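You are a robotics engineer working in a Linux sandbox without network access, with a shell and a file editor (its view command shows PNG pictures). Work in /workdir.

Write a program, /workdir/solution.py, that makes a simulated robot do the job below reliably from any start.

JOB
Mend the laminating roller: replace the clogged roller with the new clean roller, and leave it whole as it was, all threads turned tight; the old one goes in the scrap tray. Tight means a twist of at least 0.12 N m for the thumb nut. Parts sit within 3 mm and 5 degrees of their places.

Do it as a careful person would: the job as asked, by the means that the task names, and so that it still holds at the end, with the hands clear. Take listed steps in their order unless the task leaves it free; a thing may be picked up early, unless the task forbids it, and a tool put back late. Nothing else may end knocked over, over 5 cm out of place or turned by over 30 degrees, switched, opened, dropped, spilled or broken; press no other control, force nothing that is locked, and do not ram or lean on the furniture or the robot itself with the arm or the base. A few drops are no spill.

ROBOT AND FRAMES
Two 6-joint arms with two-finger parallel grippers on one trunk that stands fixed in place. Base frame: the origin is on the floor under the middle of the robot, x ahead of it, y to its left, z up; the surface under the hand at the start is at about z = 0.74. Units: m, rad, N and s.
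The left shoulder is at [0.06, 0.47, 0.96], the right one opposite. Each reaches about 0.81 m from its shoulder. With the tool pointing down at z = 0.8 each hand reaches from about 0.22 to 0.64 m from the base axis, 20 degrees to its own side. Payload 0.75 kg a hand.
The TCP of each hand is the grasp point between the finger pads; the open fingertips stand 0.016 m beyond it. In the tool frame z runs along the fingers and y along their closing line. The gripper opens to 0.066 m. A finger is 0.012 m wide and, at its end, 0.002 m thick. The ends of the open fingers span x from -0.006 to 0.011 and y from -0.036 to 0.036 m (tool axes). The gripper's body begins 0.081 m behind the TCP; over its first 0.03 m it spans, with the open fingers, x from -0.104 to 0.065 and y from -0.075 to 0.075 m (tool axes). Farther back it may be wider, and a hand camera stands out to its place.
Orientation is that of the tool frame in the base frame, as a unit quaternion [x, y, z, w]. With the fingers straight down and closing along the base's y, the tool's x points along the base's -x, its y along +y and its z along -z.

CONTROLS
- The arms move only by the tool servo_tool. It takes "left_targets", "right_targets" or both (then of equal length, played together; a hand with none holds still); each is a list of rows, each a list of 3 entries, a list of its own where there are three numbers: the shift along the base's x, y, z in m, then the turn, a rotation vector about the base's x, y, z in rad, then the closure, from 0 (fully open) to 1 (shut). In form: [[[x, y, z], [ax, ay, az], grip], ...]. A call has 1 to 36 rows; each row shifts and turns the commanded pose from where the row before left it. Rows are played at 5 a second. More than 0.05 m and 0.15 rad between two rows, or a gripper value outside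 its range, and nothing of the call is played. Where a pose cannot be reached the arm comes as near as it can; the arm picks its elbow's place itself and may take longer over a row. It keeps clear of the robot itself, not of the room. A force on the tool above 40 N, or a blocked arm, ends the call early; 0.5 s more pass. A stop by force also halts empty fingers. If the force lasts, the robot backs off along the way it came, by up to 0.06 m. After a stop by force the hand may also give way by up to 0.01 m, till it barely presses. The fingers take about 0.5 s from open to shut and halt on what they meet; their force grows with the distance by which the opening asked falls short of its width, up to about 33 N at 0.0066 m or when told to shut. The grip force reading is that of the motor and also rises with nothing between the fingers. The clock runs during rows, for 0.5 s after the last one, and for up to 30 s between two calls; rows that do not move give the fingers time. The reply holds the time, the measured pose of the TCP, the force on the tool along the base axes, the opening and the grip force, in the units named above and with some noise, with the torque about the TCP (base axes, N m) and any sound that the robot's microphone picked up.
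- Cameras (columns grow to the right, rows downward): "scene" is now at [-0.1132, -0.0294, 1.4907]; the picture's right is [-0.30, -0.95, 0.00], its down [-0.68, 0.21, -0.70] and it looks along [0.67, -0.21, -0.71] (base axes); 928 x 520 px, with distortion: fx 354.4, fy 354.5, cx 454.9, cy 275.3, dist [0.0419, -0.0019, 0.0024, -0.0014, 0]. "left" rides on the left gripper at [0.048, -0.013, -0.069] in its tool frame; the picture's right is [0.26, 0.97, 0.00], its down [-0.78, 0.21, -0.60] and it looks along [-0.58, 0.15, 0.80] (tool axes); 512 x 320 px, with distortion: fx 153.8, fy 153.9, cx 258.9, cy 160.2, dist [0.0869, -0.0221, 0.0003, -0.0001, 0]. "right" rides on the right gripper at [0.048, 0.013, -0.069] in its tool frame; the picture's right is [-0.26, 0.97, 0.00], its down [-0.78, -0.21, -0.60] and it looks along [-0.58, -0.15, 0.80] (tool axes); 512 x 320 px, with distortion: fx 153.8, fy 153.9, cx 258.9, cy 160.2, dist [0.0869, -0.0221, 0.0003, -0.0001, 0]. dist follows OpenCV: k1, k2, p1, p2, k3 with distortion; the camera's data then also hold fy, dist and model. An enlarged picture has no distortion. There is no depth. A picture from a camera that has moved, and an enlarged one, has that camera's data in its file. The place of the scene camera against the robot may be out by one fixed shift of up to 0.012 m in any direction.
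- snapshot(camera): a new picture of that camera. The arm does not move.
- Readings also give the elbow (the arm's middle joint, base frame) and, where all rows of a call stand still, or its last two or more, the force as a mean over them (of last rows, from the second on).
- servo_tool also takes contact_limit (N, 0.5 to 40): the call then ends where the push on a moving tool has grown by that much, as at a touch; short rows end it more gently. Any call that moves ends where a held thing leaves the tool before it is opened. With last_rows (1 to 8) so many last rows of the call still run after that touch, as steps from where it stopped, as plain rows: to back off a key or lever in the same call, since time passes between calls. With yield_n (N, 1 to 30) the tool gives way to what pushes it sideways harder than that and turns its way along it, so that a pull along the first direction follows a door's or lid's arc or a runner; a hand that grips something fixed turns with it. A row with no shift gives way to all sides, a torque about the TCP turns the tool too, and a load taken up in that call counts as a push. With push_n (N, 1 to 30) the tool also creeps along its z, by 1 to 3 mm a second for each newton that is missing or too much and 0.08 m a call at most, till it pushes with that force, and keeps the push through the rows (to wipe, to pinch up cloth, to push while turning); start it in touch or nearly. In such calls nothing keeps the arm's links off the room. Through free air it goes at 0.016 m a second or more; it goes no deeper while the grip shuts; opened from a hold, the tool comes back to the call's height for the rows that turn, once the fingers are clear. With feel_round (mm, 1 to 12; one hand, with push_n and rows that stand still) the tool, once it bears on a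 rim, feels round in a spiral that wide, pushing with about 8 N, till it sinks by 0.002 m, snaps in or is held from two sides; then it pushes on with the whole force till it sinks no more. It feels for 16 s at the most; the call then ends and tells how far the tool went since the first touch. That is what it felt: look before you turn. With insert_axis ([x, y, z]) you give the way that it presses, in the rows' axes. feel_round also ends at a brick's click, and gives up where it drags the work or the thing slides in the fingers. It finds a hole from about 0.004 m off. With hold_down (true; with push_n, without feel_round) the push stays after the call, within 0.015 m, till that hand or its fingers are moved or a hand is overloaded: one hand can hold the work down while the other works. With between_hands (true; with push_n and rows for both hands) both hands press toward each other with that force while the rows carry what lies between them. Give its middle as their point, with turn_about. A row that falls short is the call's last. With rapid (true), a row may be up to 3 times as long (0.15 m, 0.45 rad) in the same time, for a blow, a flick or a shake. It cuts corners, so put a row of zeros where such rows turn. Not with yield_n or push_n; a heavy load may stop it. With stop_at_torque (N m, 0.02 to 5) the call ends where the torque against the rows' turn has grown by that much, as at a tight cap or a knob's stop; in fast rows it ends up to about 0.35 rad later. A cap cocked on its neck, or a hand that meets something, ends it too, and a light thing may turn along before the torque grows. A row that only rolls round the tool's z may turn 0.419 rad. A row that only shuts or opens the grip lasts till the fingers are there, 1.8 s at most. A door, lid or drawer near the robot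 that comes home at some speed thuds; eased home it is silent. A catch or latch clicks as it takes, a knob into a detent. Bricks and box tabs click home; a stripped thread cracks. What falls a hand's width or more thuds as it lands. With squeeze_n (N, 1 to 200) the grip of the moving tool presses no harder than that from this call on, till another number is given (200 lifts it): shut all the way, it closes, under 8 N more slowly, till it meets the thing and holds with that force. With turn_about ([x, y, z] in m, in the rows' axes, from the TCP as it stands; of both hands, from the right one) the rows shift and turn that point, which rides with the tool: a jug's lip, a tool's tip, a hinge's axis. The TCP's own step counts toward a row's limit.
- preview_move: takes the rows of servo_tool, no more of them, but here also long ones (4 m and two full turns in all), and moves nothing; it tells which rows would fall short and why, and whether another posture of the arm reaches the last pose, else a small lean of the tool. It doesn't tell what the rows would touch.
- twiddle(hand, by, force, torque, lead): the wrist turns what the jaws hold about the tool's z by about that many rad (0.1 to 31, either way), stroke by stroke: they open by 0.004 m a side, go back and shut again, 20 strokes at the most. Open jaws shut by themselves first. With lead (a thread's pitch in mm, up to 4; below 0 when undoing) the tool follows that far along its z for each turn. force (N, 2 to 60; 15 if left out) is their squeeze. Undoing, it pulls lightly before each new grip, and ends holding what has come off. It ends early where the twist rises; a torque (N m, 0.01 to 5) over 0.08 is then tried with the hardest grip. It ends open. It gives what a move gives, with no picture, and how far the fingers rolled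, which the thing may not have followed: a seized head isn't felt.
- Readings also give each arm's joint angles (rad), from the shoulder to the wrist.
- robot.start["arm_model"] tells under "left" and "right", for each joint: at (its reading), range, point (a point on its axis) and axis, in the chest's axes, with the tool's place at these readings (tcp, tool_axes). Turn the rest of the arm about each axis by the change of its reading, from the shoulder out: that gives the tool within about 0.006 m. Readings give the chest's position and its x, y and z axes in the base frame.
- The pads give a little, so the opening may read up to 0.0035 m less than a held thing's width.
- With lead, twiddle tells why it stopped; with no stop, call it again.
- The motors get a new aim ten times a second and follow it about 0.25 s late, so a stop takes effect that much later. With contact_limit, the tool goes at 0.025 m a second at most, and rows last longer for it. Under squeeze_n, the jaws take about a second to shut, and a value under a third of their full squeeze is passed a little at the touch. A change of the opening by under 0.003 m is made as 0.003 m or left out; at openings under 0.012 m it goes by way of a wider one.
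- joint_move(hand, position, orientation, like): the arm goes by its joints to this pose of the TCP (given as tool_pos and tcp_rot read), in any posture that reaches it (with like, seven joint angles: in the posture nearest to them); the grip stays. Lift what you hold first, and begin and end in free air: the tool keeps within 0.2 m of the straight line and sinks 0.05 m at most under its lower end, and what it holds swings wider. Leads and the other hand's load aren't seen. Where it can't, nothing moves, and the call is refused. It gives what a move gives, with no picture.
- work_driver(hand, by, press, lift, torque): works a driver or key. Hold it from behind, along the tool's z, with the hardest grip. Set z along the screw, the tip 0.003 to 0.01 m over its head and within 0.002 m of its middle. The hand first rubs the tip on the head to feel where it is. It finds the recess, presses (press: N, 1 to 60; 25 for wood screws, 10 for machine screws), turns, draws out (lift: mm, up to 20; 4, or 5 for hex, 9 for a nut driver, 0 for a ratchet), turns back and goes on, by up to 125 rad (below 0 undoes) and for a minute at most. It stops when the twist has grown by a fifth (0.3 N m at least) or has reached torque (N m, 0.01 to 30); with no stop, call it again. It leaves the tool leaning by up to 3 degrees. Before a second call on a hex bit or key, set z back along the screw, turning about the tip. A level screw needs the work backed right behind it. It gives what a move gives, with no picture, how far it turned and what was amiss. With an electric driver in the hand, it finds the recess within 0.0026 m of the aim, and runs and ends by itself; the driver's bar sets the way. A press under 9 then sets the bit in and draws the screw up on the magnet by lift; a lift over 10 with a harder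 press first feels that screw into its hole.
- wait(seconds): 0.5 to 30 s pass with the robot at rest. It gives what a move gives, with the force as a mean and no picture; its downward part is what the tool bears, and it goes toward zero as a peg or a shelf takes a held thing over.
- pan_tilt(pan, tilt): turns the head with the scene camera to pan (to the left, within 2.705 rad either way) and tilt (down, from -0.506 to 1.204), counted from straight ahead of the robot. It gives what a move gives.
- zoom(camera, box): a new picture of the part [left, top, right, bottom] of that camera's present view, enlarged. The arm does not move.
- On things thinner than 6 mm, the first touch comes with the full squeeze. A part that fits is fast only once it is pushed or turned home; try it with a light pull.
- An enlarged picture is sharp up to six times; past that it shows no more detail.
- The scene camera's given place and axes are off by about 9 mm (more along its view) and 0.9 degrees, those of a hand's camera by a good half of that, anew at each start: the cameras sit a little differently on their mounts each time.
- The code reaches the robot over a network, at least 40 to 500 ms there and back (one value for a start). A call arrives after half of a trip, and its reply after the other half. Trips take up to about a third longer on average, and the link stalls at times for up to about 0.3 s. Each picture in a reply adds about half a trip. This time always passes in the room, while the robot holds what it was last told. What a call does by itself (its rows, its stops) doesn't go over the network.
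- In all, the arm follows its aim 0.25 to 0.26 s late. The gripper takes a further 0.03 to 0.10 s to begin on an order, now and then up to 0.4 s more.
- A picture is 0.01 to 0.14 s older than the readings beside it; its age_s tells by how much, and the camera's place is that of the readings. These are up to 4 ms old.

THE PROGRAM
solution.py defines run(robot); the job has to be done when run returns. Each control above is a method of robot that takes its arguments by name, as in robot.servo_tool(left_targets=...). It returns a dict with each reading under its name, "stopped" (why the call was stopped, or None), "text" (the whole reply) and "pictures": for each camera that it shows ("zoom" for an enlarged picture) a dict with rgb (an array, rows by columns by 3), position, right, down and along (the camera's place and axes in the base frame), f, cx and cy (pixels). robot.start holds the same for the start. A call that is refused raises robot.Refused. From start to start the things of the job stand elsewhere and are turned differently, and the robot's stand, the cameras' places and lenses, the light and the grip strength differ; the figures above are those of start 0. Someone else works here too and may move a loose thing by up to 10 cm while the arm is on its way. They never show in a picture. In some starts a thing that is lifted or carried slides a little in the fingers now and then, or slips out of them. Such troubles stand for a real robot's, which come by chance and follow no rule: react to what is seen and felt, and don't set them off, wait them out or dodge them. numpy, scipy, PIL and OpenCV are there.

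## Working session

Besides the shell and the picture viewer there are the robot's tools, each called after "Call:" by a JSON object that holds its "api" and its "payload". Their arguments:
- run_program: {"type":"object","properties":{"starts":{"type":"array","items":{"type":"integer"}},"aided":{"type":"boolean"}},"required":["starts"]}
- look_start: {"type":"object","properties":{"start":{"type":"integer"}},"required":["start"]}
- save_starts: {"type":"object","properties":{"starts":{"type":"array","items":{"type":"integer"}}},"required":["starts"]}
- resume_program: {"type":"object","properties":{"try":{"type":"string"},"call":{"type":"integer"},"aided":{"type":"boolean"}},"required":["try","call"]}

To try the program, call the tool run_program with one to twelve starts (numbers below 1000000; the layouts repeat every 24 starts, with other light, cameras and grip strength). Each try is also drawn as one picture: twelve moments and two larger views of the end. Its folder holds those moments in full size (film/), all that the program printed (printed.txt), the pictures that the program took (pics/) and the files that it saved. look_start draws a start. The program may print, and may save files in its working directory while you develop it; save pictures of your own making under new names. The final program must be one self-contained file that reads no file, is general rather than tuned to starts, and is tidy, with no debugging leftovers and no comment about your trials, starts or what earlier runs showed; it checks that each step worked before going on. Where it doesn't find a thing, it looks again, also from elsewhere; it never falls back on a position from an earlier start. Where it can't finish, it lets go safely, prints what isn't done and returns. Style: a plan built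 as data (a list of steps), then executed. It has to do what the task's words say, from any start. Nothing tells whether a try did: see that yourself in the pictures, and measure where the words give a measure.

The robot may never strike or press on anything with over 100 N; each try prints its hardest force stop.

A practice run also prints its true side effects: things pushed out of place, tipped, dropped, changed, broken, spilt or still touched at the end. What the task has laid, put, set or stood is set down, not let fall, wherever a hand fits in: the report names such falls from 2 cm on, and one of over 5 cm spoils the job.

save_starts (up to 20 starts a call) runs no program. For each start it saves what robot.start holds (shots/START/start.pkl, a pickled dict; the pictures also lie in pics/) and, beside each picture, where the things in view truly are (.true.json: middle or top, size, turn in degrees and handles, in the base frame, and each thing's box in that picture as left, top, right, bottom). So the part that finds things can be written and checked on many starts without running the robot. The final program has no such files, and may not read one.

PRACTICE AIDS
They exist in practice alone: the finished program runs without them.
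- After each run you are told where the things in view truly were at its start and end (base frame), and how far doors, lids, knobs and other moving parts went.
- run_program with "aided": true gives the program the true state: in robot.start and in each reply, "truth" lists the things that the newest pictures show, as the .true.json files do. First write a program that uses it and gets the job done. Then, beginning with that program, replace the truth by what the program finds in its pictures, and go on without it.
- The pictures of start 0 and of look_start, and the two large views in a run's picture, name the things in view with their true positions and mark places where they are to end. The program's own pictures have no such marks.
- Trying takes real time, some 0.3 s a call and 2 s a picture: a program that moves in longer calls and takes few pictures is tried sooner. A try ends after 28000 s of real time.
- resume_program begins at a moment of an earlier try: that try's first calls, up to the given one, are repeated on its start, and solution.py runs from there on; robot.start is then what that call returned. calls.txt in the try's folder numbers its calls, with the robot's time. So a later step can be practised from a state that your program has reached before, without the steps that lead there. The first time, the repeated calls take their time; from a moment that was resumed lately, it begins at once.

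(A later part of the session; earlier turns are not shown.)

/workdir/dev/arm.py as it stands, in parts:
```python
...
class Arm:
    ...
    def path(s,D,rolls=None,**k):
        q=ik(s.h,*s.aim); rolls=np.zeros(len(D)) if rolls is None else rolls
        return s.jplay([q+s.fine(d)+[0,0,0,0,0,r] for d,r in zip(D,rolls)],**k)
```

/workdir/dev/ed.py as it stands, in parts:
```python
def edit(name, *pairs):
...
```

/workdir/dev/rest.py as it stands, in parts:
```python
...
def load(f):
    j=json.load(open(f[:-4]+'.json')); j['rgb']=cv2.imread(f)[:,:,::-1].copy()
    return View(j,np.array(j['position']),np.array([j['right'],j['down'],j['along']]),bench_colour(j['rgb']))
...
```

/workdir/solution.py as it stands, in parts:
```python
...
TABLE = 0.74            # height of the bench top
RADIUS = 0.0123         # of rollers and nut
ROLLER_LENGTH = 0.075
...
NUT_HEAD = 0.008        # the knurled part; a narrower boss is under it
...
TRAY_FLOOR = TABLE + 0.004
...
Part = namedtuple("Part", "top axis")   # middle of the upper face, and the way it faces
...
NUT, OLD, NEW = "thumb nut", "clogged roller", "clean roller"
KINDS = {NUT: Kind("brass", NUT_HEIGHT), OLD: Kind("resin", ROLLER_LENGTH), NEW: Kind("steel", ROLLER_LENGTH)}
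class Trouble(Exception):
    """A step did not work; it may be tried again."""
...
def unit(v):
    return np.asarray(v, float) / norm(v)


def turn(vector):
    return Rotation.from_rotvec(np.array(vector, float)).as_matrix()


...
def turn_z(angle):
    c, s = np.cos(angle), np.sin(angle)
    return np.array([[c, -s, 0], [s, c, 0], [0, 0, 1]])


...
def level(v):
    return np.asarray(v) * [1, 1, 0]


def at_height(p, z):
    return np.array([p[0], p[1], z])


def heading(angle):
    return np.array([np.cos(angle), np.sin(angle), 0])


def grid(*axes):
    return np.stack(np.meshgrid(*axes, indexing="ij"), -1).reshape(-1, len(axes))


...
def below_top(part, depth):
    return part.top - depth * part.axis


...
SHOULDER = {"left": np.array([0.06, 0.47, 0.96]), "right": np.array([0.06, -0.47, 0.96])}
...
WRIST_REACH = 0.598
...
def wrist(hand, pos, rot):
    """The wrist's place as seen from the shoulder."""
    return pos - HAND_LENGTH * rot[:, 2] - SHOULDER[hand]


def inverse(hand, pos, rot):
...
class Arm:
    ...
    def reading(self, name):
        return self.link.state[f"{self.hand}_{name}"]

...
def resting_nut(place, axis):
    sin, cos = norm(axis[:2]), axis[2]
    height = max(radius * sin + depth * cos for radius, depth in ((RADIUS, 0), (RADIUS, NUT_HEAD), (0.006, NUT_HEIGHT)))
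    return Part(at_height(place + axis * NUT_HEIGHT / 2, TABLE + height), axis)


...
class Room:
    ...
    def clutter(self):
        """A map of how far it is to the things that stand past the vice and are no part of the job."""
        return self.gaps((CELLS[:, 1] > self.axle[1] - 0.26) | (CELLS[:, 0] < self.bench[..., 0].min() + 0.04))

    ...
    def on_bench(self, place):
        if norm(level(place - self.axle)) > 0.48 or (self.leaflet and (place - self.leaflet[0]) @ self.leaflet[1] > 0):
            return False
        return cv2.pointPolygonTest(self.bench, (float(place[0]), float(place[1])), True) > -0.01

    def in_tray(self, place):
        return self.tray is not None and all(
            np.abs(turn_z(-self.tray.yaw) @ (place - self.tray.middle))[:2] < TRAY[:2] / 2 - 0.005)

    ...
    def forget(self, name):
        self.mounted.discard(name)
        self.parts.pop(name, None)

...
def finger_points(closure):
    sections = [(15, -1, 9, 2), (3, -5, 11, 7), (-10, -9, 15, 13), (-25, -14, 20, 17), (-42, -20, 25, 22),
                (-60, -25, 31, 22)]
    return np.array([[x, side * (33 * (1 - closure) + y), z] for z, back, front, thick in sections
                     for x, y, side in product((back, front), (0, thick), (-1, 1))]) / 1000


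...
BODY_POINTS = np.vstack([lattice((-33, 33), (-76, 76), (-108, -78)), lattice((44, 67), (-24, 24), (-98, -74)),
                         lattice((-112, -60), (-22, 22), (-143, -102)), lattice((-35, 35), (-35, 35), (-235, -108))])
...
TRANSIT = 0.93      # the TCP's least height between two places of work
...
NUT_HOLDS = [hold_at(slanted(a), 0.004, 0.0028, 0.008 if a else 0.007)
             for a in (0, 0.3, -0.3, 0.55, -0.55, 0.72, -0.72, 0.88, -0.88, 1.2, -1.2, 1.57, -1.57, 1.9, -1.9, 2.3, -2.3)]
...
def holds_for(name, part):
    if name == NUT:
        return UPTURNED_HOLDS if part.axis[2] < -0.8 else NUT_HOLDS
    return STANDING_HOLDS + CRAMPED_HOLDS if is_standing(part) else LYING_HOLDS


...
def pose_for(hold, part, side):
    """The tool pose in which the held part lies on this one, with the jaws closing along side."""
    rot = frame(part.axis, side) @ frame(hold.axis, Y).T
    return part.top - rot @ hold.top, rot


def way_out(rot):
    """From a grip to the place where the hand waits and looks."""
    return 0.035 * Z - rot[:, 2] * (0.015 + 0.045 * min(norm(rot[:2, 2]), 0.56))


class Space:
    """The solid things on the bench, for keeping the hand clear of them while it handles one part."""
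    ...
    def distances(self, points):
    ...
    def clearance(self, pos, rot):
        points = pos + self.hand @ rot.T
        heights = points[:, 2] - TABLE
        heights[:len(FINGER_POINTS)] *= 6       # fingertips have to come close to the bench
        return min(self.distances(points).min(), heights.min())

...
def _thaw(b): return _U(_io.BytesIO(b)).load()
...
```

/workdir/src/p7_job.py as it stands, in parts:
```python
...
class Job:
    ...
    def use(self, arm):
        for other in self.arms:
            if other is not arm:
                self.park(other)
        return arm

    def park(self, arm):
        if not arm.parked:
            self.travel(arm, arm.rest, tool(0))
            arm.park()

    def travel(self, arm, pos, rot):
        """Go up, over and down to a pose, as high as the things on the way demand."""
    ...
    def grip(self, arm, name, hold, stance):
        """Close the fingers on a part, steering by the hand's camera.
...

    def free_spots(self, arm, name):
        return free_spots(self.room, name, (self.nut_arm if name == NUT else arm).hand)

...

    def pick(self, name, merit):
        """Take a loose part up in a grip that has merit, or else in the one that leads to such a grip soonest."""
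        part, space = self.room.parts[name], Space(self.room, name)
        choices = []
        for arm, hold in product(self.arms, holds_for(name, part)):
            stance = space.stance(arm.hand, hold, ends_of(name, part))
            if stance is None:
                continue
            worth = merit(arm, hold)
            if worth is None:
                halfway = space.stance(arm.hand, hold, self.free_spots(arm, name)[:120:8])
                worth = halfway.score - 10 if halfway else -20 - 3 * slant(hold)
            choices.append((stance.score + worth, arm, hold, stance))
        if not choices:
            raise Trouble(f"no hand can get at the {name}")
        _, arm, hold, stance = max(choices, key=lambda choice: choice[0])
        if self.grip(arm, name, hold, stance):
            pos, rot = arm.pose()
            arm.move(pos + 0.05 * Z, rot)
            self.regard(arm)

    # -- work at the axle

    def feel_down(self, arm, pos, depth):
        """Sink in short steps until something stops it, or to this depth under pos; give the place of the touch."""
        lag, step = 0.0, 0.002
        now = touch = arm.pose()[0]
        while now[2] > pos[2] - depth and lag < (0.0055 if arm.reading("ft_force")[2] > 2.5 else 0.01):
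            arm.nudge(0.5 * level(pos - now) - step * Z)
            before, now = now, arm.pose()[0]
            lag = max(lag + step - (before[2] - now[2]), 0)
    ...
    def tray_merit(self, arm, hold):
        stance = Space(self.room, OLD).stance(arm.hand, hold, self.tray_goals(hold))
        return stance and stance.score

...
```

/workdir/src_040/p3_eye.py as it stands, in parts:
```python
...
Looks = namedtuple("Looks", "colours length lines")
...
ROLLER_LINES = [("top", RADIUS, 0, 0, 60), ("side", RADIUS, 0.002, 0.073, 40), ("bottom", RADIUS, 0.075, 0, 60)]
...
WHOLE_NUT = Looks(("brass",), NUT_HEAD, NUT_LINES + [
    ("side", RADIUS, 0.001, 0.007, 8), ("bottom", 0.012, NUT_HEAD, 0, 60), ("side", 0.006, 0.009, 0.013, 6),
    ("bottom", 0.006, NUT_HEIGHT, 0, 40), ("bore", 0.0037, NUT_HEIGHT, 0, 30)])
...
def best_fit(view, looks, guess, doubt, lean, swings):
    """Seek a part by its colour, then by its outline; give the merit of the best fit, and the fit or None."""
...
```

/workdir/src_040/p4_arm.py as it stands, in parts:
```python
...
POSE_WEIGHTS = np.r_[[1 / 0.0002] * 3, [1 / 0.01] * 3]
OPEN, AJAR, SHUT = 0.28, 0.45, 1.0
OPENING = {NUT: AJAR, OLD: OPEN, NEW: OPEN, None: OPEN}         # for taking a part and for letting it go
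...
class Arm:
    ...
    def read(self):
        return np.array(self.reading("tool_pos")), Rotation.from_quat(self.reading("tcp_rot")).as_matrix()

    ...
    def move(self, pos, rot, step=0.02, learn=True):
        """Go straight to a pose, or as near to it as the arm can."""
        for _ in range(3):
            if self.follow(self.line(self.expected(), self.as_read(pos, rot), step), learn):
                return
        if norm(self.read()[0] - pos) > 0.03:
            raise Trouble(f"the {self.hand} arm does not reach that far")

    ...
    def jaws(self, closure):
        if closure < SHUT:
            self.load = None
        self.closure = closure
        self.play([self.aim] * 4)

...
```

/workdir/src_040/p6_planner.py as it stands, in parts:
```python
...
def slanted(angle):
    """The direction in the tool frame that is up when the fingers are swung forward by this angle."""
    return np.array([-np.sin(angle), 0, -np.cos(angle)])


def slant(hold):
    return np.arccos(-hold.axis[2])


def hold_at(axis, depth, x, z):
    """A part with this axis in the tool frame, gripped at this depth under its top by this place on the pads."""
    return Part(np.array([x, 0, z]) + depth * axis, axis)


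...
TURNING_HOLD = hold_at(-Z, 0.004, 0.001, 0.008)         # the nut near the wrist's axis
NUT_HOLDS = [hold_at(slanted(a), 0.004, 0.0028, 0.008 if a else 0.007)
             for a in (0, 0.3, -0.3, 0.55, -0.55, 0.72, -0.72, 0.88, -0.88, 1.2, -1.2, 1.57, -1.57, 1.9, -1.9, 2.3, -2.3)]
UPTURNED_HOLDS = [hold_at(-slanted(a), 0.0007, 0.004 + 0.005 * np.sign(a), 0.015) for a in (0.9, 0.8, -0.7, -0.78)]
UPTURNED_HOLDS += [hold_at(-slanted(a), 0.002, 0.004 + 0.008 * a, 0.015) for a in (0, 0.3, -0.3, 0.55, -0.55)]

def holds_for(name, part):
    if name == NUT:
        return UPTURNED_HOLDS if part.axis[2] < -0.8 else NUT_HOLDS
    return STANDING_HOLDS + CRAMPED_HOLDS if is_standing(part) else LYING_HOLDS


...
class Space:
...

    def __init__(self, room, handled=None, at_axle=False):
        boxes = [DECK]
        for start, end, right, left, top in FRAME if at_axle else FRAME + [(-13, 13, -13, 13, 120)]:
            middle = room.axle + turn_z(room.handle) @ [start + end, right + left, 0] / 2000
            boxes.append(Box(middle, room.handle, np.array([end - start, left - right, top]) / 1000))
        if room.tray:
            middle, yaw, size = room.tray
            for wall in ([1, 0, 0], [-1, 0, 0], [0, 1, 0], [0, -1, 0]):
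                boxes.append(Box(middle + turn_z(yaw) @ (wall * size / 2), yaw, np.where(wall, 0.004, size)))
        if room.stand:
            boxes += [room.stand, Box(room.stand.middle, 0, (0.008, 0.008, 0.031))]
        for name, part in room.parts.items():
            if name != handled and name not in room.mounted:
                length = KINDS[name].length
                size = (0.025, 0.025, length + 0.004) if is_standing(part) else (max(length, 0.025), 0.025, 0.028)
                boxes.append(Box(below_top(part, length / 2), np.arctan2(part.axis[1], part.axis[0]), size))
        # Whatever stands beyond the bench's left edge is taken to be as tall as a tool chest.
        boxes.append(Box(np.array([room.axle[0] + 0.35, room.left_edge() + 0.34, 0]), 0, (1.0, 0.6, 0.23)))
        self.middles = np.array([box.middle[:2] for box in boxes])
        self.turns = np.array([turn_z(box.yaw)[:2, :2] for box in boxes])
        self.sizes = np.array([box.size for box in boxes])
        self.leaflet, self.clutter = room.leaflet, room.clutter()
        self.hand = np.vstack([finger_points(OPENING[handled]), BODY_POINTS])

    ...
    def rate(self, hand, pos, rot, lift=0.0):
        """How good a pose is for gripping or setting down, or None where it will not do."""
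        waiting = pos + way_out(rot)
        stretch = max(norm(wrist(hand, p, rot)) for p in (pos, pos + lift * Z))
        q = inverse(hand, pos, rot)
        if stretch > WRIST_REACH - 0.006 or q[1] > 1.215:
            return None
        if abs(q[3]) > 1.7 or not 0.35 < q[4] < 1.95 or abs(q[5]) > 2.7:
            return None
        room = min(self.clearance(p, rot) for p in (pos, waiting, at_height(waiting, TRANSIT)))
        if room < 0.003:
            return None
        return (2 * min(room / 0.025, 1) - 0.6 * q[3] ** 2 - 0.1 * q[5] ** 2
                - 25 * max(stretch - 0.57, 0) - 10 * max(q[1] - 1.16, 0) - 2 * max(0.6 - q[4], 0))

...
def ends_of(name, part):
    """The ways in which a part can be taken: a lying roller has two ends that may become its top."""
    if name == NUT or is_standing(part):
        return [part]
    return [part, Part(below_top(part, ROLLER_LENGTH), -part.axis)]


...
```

```bash
cd /workdir && cat > dev/bind.py <<'EOF'
import sys,pickle,glob,collections; sys.path.insert(0,'/workdir')
import solution as S
from solution import *
rng=np.random.default_rng(int(sys.argv[1]))
def rate(sp,hand,pos,rot,room=.003,q3=1.7,q4=(.35,1.95),q5=2.7,reach=.006,q1=1.215):
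    waiting=pos+way_out(rot)
    if norm(wrist(hand,pos,rot))>WRIST_REACH-reach: return False
    q=inverse(hand,pos,rot)
    if q[1]>q1 or abs(q[3])>q3 or not q4[0]<q[4]<q4[1] or abs(q[5])>q5: return False
    return all(sp.clearance(p,rot)>=room for p in (pos,waiting,at_height(waiting,TRANSIT)))
def ok(sp,part,H,rolls=(0,.15,-.15,.28,-.28),**k):
    if abs(part.axis[2])>.99: sides=[heading(a) for a in np.arange(32)*np.pi/16]
    else:
        flat=unit(np.cross(Z,part.axis)); sides=[turn(part.axis*a)@flat*s for a in rolls for s in (1,-1)]
    for h in H:
        for side in sides:
            pos,rot=pose_for(h,part,side)
            if rot[2,2]<0 and any(rate(sp,hand,pos,rot,**k) for hand in SHOULDER): return True
    return False
C=collections.Counter()
for f in sys.argv[2:]:
    job=S._thaw(pickle.load(open(f'runs/{f}/step6.pkl','rb'))['job']); room=job.room; sp=Space(room,NUT); h0=sp.hand
    for k in range(36):
        while True:
            p=at_height(room.axle+.17*rng.random()**.8*heading(rng.random()*6.28),TABLE+.005)
            if sp.distances(p[None])[0]>.012 and room.on_bench(p): break
        kind=['up','down','rim'][k%3]; tilt={'up':0,'down':np.pi,'rim':np.pi/2}[kind]
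        part=resting_nut(p,np.cos(tilt)*Z+np.sin(tilt)*heading(rng.random()*6.28)); H=holds_for(NUT,part)
        C[kind,'n']+=1
        if ok(sp,part,H): continue
        C[kind,'fail']+=1
        C[kind,'joints']+=ok(sp,part,H,q3=2.8,q4=(.15,2.1),q5=2.9,reach=0)
        C[kind,'room0']+=ok(sp,part,H,room=1e-4)
        C[kind,'rolls']+=ok(sp,part,H,rolls=(0,.15,-.15,.3,-.3,.45,-.45,.6,-.6))
        sp.hand=np.vstack([finger_points(.56),BODY_POINTS]); C[kind,'narrow']+=ok(sp,part,H)
        C[kind,'all']+=ok(sp,part,H,room=1e-4,q3=2.8,q4=(.15,2.1),q5=2.9,reach=0,rolls=(0,.15,-.15,.3,-.3,.45,-.45,.6,-.6))
        sp.hand=np.vstack([finger_points(1),BODY_POINTS]); C[kind,'touch']+=ok(sp,resting_nut(p,Z),NUT_HOLDS[:9],room=1e-4)
        sp.hand=h0
        if kind=='rim': C[kind,'asup']+=ok(sp,resting_nut(p,Z),NUT_HOLDS[:9])
for kind in ('up','down','rim'): print(kind,{b:v for (a,b),v in C.items() if a==kind})
EOF
(python3 dev/bind.py 1 040_start12{0,1,2,3,4,5} > /tmp/b1 & python3 dev/bind.py 2 040_start1{26,27,28,29,30,31} > /tmp/b2; wait); cat /tmp/b1 /tmp/b2
```

```text
up {'n': 72, 'fail': 13, 'joints': 0, 'room0': 7, 'rolls': 0, 'narrow': 2, 'all': 7, 'touch': 12}
down {'n': 72, 'fail': 9, 'joints': 0, 'room0': 5, 'rolls': 0, 'narrow': 2, 'all': 7, 'touch': 9}
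rim {'n': 72, 'fail': 35, 'joints': 2, 'room0': 10, 'rolls': 0, 'narrow': 5, 'all': 14, 'touch': 31, 'asup': 22}
up {'n': 72, 'fail': 14, 'joints': 0, 'room0': 10, 'rolls': 0, 'narrow': 3, 'all': 9, 'touch': 11}
down {'n': 72, 'fail': 16, 'joints': 1, 'room0': 8, 'rolls': 0, 'narrow': 2, 'all': 12, 'touch': 14}
rim {'n': 72, 'fail': 41, 'joints': 2, 'room0': 10, 'rolls': 0, 'narrow': 4, 'all': 16, 'touch': 35, 'asup': 17}
```

```bash
cd /workdir && cat > /tmp/e3.py <<'EOF'
exec(open('dev/ed.py').read())
edit('p4_arm.py',('OPEN, AJAR, SHUT = 0.28, 0.45, 1.0','OPEN, AJAR, RAKE, SHUT = 0.28, 0.45, 0.87, 1.0'))
edit('p6_planner.py',
('''

def holds_for(''','''RAKING_HOLDS = [hold_at(slanted(a), 0, 0.004, 0.015) for a in (0, 0.3, -0.3, 0.55, -0.55, 0.8)]


def holds_for('''),
('def __init__(self, room, handled=None, at_axle=False):','def __init__(self, room, handled=None, at_axle=False, closure=None):'),
('finger_points(OPENING[handled])','finger_points(closure or OPENING[handled])'),
('''def free_spots(''','''def raking_strokes(room, name, arms):
    """Ways to draw a part toward open bench with the fingertips: merit, arm, first stance and shift."""
    middle = below_top(room.parts[name], KINDS[name].length / 2)
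    middle = at_height(middle, (TRAY_FLOOR if room.in_tray(middle) else TABLE) + 0.006)
    beside, beyond = Space(room, closure=RAKE), Space(room, name, closure=RAKE)
    for way in map(heading, np.arange(16) * np.pi / 8):
        gaps = beyond.distances(middle + np.outer([0, 0.015, 0.03, 0.045], way))
        if gaps.min() < min(gaps[0] - 0.004, RADIUS) or not room.on_bench(middle + 0.1 * way):
            continue
        for arm, hold in product(arms, RAKING_HOLDS):
            stance = beside.stance(arm.hand, hold, [Part(middle - behind * way, Z) for behind in (0.028, 0.04)])
            for length in (0.04, 0.055, 0.07) if stance else ():
                if beyond.rate(arm.hand, stance.pos + length * way, stance.rot) is None:
                    break
                yield min(gaps[-1], 0.06) - 0.02 * way[0] + length + 0.005 * stance.score, arm, stance, length * way


def free_spots('''))
edit('p7_job.py',
('''        if not choices:
            raise Trouble(f"no hand can get at the {name}")
        _, arm, hold, stance = max(choices, key=lambda choice: choice[0])
        if self.grip(''','''        if not choices:
            return self.rake(name)
        _, arm, hold, stance = max(choices, key=lambda choice: choice[0])
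        if self.grip('''),
('''    # -- work at the axle
''','''    def rake(self, name):
        """Draw a part out of a place where the fingers cannot close on it."""
        strokes = list(raking_strokes(self.room, name, self.arms))
        self.room.forget(name)
        if not strokes:
            raise Trouble(f"no hand can get at the {name}")
        _, arm, stance, shift = max(strokes, key=lambda stroke: stroke[0])
        pos, rot = stance.pos + arm.offset, stance.rot
        self.use(arm).jaws(RAKE)
        self.travel(arm, pos + way_out(rot), rot)
        arm.move(pos + 0.02 * Z, rot)
        arm.move(pos, rot, step=0.006, learn=False)
        arm.move(pos + shift, rot, step=0.004, learn=False)
        arm.move(pos + 0.85 * shift + way_out(rot), rot)
        self.park(arm)

    # -- work at the axle
'''))
EOF
python3 /tmp/e3.py && ./build.sh None None && cat > dev/rake.py <<'EOF'
import sys,pickle,glob,collections,time; sys.path.insert(0,'/workdir')
import solution as S
from solution import *
rng=np.random.default_rng(int(sys.argv[1])); C=collections.Counter()
for f in sys.argv[2:]:
    job=S._thaw(pickle.load(open(f'runs/{f}/step6.pkl','rb'))['job']); room=job.room; sp=Space(room,NUT); out=[]
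    ok=lambda part: any(sp.stance(a.hand,h,[part]) for h in holds_for(NUT,part) for a in job.arms)
    for k in range(15):
        while True:
            p=at_height(room.axle+.17*rng.random()**.8*heading(rng.random()*6.28),TABLE+.005)
            if sp.distances(p[None])[0]>.012 and room.on_bench(p): break
        kind=['up','down','rim'][k%3]; tilt={'up':0,'down':np.pi,'rim':np.pi/2}[kind]
        part=resting_nut(p,np.cos(tilt)*Z+np.sin(tilt)*heading(rng.random()*6.28))
        if ok(part): continue
        s='%s%s'%(kind,((p-room.axle)[:2]*1000).round().astype(int)); res='loop'
        for n in range(4):
            room.parts[NUT]=part; t0=time.time(); st=list(raking_strokes(room,NUT,job.arms))
            if not st: res='NONE'; break
            _,arm,stance,shift=max(st,key=lambda x:x[0]); mid=below_top(part,.007)
            d=norm(shift)-(norm(level(stance.part.top-mid))-.019)
            s+=' %s%.0f/%.0f(%.0fs)'%(arm.hand[0],57.3*np.arctan2(shift[1],shift[0]),d*1000,time.time()-t0)
            part=resting_nut(mid+unit(shift)*d*.9,turn_z(rng.normal(0,.4))@part.axis)
            if ok(part): res='ok'; break
        C[kind,res]+=1; out.append('['+s+' '+res+']')
    print(f[-3:],*out,flush=True)
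print(dict(C))
EOF
(timeout 560 python3 dev/rake.py 1 040_start12{0,1,2,3,4,5} > /tmp/b1 & timeout 560 python3 dev/rake.py 2 040_start1{26,27,28,29,30,31} > /tmp/b2; wait); cat /tmp/b1 /tmp/b2
```

```text
120 [rim[60  3] r-90/49(4s) r68/61(5s) r-113/61(4s) ok]
121 [rim[110  17] l-135/34(2s) r113/34(3s) l-113/49(4s) ok] [down[ 24 -43] NONE]
122 [down[ 73 -87] r113/19(3s) ok] [rim[50 26] l135/49(5s) l113/49(5s) ok]
123 [down[-20 -39] NONE] [rim[138 -56] l-113/49(1s) r90/46(2s) l-113/49(2s) r90/19(2s) loop] [rim[-34 -79] NONE] [down[ 69 -61] NONE] [rim[48 53] l158/49(5s) l113/49(6s) ok] [up[-29   6] NONE]
124 [down[ 77 -27] NONE] [rim[35 -4] NONE] [up[114  34] NONE] [rim[  70 -125] r90/46(3s) NONE] [down[95 22] NONE] [rim[128 -67] NONE]
125 [rim[-29  38] NONE] [down[ 25 -60] NONE] [rim[ 73 -12] r68/19(4s) ok]
{('rim', 'ok'): 5, ('down', 'NONE'): 6, ('down', 'ok'): 1, ('rim', 'loop'): 1, ('rim', 'NONE'): 5, ('up', 'NONE'): 2}
126 [up[42 15] NONE] [rim[-42 -76] NONE] [down[ 8 27] NONE] [rim[  73 -102] r90/49(3s) r113/49(4s) r90/19(3s) NONE] [rim[26  7] NONE] [down[ 78 -13] NONE] [rim[22 41] l-158/19(3s) NONE]
127 [rim[-37  81] NONE] [rim[153 -38] r113/61(2s) ok] [up[-45 -79] r180/61(3s) ok] [up[-87  77] NONE]
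128 [down[28  1] NONE] [rim[ 35 119] NONE] [up[30 -6] NONE] [rim[109  66] NONE] [down[  9 155] NONE] [down[115 -36] NONE] [rim[ 83 -50] r90/34(2s) NONE] [up[10 28] NONE] [rim[ 10 130] NONE]
129 [rim[59  4] l-113/34(4s) r68/31(4s) l-113/34(4s) r90/31(4s) loop] [up[ 4 96] NONE] [down[31 48] l-68/31(3s) ok]
130 [rim[-53  22] NONE] [up[-50 147] NONE] [up[ 8 91] l-90/61(3s) ok] [up[-39  97] NONE]
131 [rim[ 46 146] l-135/49(3s) ok]
{('up', 'NONE'): 7, ('rim', 'NONE'): 10, ('down', 'NONE'): 5, ('rim', 'ok'): 2, ('up', 'ok'): 2, ('rim', 'loop'): 1, ('down', 'ok'): 1}
```

```bash
cd /workdir && cp -r src src_rake && cp src_040/p4_arm.py src_040/p6_planner.py src/ && cat > /tmp/e4.py <<'EOF'
exec(open('dev/ed.py').read())
edit('p6_planner.py',
('def __init__(self, room, handled=None, at_axle=False):','def __init__(self, room, handled=None, at_axle=False, margin=0.003):'),
('self.leaflet, self.clutter = room.leaflet, room.clutter()','self.leaflet, self.clutter, self.margin = room.leaflet, room.clutter(), margin'),
('if room < 0.003:','if room < self.margin:'))
edit('p7_job.py',
(('    def rake(self, name):','    # -- work at the axle'),''),
(('    def pick(self, name, merit):','        _, arm, hold, stance = max(choices, key=lambda choice: choice[0])\n        if self.grip('),
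'''    def grips_on(self, name, merit, margin):
        """The grips on a loose part that keep this margin to other things, each with its rating."""
        part, space = self.room.parts[name], Space(self.room, name, margin=margin)
        choices = []
        for arm, hold in product(self.arms, holds_for(name, part)):
            stance = space.stance(arm.hand, hold, ends_of(name, part))
            if stance is None:
                continue
            worth = merit(arm, hold)
            if worth is None:
                halfway = space.stance(arm.hand, hold, self.free_spots(arm, name)[:120:8])
                worth = halfway.score - 10 if halfway else -20 - 3 * slant(hold)
            choices.append((stance.score + worth, arm, hold, stance))
        return choices

    def pick(self, name, merit):
        """Take a loose part up in a grip that has merit, or else in the one that leads to such a grip soonest."""
        choices = self.grips_on(name, merit, 0.003) or self.grips_on(name, merit, 0.0001)
        if not choices:
            self.room.forget(name)
            raise Trouble(f"no hand can get at the {name}")
'''))
EOF
python3 /tmp/e4.py && ./build.sh clean && awk 'length>120{print FILENAME": "FNR": "length}' src/p*.py; python3 -m pyflakes solution.py 2>&1 | head; python3 - <<'EOF'
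import ast,re
src=open('/workdir/solution.py').read(); t=ast.parse(src)
names=set()
for n in ast.walk(t):
    if isinstance(n,(ast.FunctionDef,ast.ClassDef)): names.add(n.name)
    elif isinstance(n,ast.Name) and isinstance(n.ctx,ast.Store): names.add(n.id)
    elif isinstance(n,ast.Attribute) and isinstance(n.ctx,ast.Store): names.add(n.attr)
    elif isinstance(n,ast.arg): names.add(n.arg)
print([n for n in names if len(re.findall(r'\b'+n+r'\b',src))<2])
print(len(src.split('\n')))
EOF
awk 'length>120' src/p*.py
```

```text
src/p3_eye.py: 18: 124
src/p3_eye.py: 251: 124
src/p6_planner.py: 47: 121
src/p6_planner.py: 50: 122
src/p7_job.py: 37: 121
src/p7_job.py: 49: 125
src/p7_job.py: 243: 123
src/p7_job.py: 547: 128
python3.13: No module named pyflakes
['__call__']
1931
SHINY_ROLLER = Looks(("steel",), ROLLER_LENGTH, ROLLER_LINES + [("hole", 0.0046, 0, 0, 24), ("bore", 0.0046, 0.075, 0, 24)])
            merit, fit = best_fit(view, WHOLE_NUT, Part(middle + axis * NUT_HEAD / 2, axis), doubt, 0.1, np.outer(yaws, up))
LYING_HOLDS += [hold_at(slanted(a), depth, 0.002, 0.011) for a in (1.2, 1.4, 1.6, 1.8) for depth in (0.015, 0.037, 0.06)]
             for a in (0, 0.3, -0.3, 0.55, -0.55, 0.72, -0.72, 0.88, -0.88, 1.2, -1.2, 1.57, -1.57, 1.9, -1.9, 2.3, -2.3)]
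            joints = [pos - 0.11 * rot[:, 2], pos - 0.21 * rot[:, 2], np.array(arm.reading("elbow")), SHOULDER[arm.hand]]
        corners = focus + aside * Y + np.array([[x, y, z] for x, z in ((-0.21, TABLE), (0.24, 0.83)) for y in (-0.33, 0.33)])
            found = list(islice((spot for spot in places if space.stance(arm.hand, arm.hold, [spot]) and wanted(spot)), 5))
                later = [-3 if merit is None else merit for merit in (pick.score if pick else None, self.tray_merit(arm, hold))]
```

```bash
cd /workdir && cat > /tmp/e5.py <<'EOF'
exec(open('dev/ed.py').read())
edit('p3_eye.py',
('''SHINY_ROLLER = Looks(("steel",), ROLLER_LENGTH, ROLLER_LINES + [("hole", 0.0046, 0, 0, 24), ("bore", 0.0046, 0.075, 0, 24)])''',
'''SHINY_ROLLER = Looks(("steel",), ROLLER_LENGTH,
                     ROLLER_LINES + [("hole", 0.0046, 0, 0, 24), ("bore", 0.0046, 0.075, 0, 24)])'''),
('''            merit, fit = best_fit(view, WHOLE_NUT, Part(middle + axis * NUT_HEAD / 2, axis), doubt, 0.1, np.outer(yaws, up))
''','''            guess = Part(middle + axis * NUT_HEAD / 2, axis)
            merit, fit = best_fit(view, WHOLE_NUT, guess, doubt, 0.1, np.outer(yaws, up))
'''))
edit('p6_planner.py',
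('''LYING_HOLDS += [hold_at(slanted(a), depth, 0.002, 0.011) for a in (1.2, 1.4, 1.6, 1.8) for depth in (0.015, 0.037, 0.06)]''',
'''LYING_HOLDS += [hold_at(slanted(a), depth, 0.002, 0.011) for a, depth in grid([1.2, 1.4, 1.6, 1.8], [0.015, 0.037, 0.06])]'''.replace('''0.011) for a, depth''','''0.011)
                for a, depth''')),
('''NUT_HOLDS = [hold_at(slanted(a), 0.004, 0.0028, 0.008 if a else 0.007)
             for a in (0, 0.3, -0.3, 0.55, -0.55, 0.72, -0.72, 0.88, -0.88, 1.2, -1.2, 1.57, -1.57, 1.9, -1.9, 2.3, -2.3)]
''','''NUT_HOLDS = [hold_at(-Z, 0.004, 0.0028, 0.007)]
NUT_HOLDS += [hold_at(slanted(a * sign), 0.004, 0.0028, 0.008)
              for a, sign in grid([0.3, 0.55, 0.72, 0.88, 1.2, 1.57, 1.9, 2.3], [1, -1])]
'''))
edit('p7_job.py',
('''            joints = [pos - 0.11 * rot[:, 2], pos - 0.21 * rot[:, 2], np.array(arm.reading("elbow")), SHOULDER[arm.hand]]
''','''            elbow = np.array(arm.reading("elbow"))
            joints = [pos - 0.11 * rot[:, 2], pos - 0.21 * rot[:, 2], elbow, SHOULDER[arm.hand]]
'''),
('''        corners = focus + aside * Y + np.array([[x, y, z] for x, z in ((-0.21, TABLE), (0.24, 0.83)) for y in (-0.33, 0.33)])
''','''        corners = focus + [[x, aside + y, z] for x, z in ((-0.21, TABLE), (0.24, 0.83)) for y in (-0.33, 0.33)]
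'''),
('''            found = list(islice((spot for spot in places if space.stance(arm.hand, arm.hold, [spot]) and wanted(spot)), 5))
''','''            usable = (spot for spot in places if space.stance(arm.hand, arm.hold, [spot]) and wanted(spot))
            found = list(islice(usable, 5))
'''),
('''                later = [-3 if merit is None else merit for merit in (pick.score if pick else None, self.tray_merit(arm, hold))]
                choices.append((stance.score + 0.5 * sum(later) - abs(hold.axis[0] + 0.53), arm, hold, stance))
''','''                drop = self.tray_merit(arm, hold)
                later = (pick.score if pick else -3) + (-3 if drop is None else drop)
                choices.append((stance.score + 0.5 * later - abs(hold.axis[0] + 0.53), arm, hold, stance))
'''))
EOF
python3 /tmp/e5.py && ./build.sh None None && awk 'length>120' src/p*.py; python3 - <<'EOF'
import sys,importlib.util,numpy as np
sys.path.insert(0,'/workdir')
import solution as S
ns={}
import glob
exec(''.join(open(f).read() for f in sorted(glob.glob('/workdir/src_040/p[1-7]_*.py'))),ns)
for n in ('NUT_HOLDS','LYING_HOLDS'):
    print(n,np.abs(np.array(getattr(S,n))-np.array(ns[n])).max())
EOF
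```

```text
NUT_HOLDS 0.0
LYING_HOLDS 0.0
```

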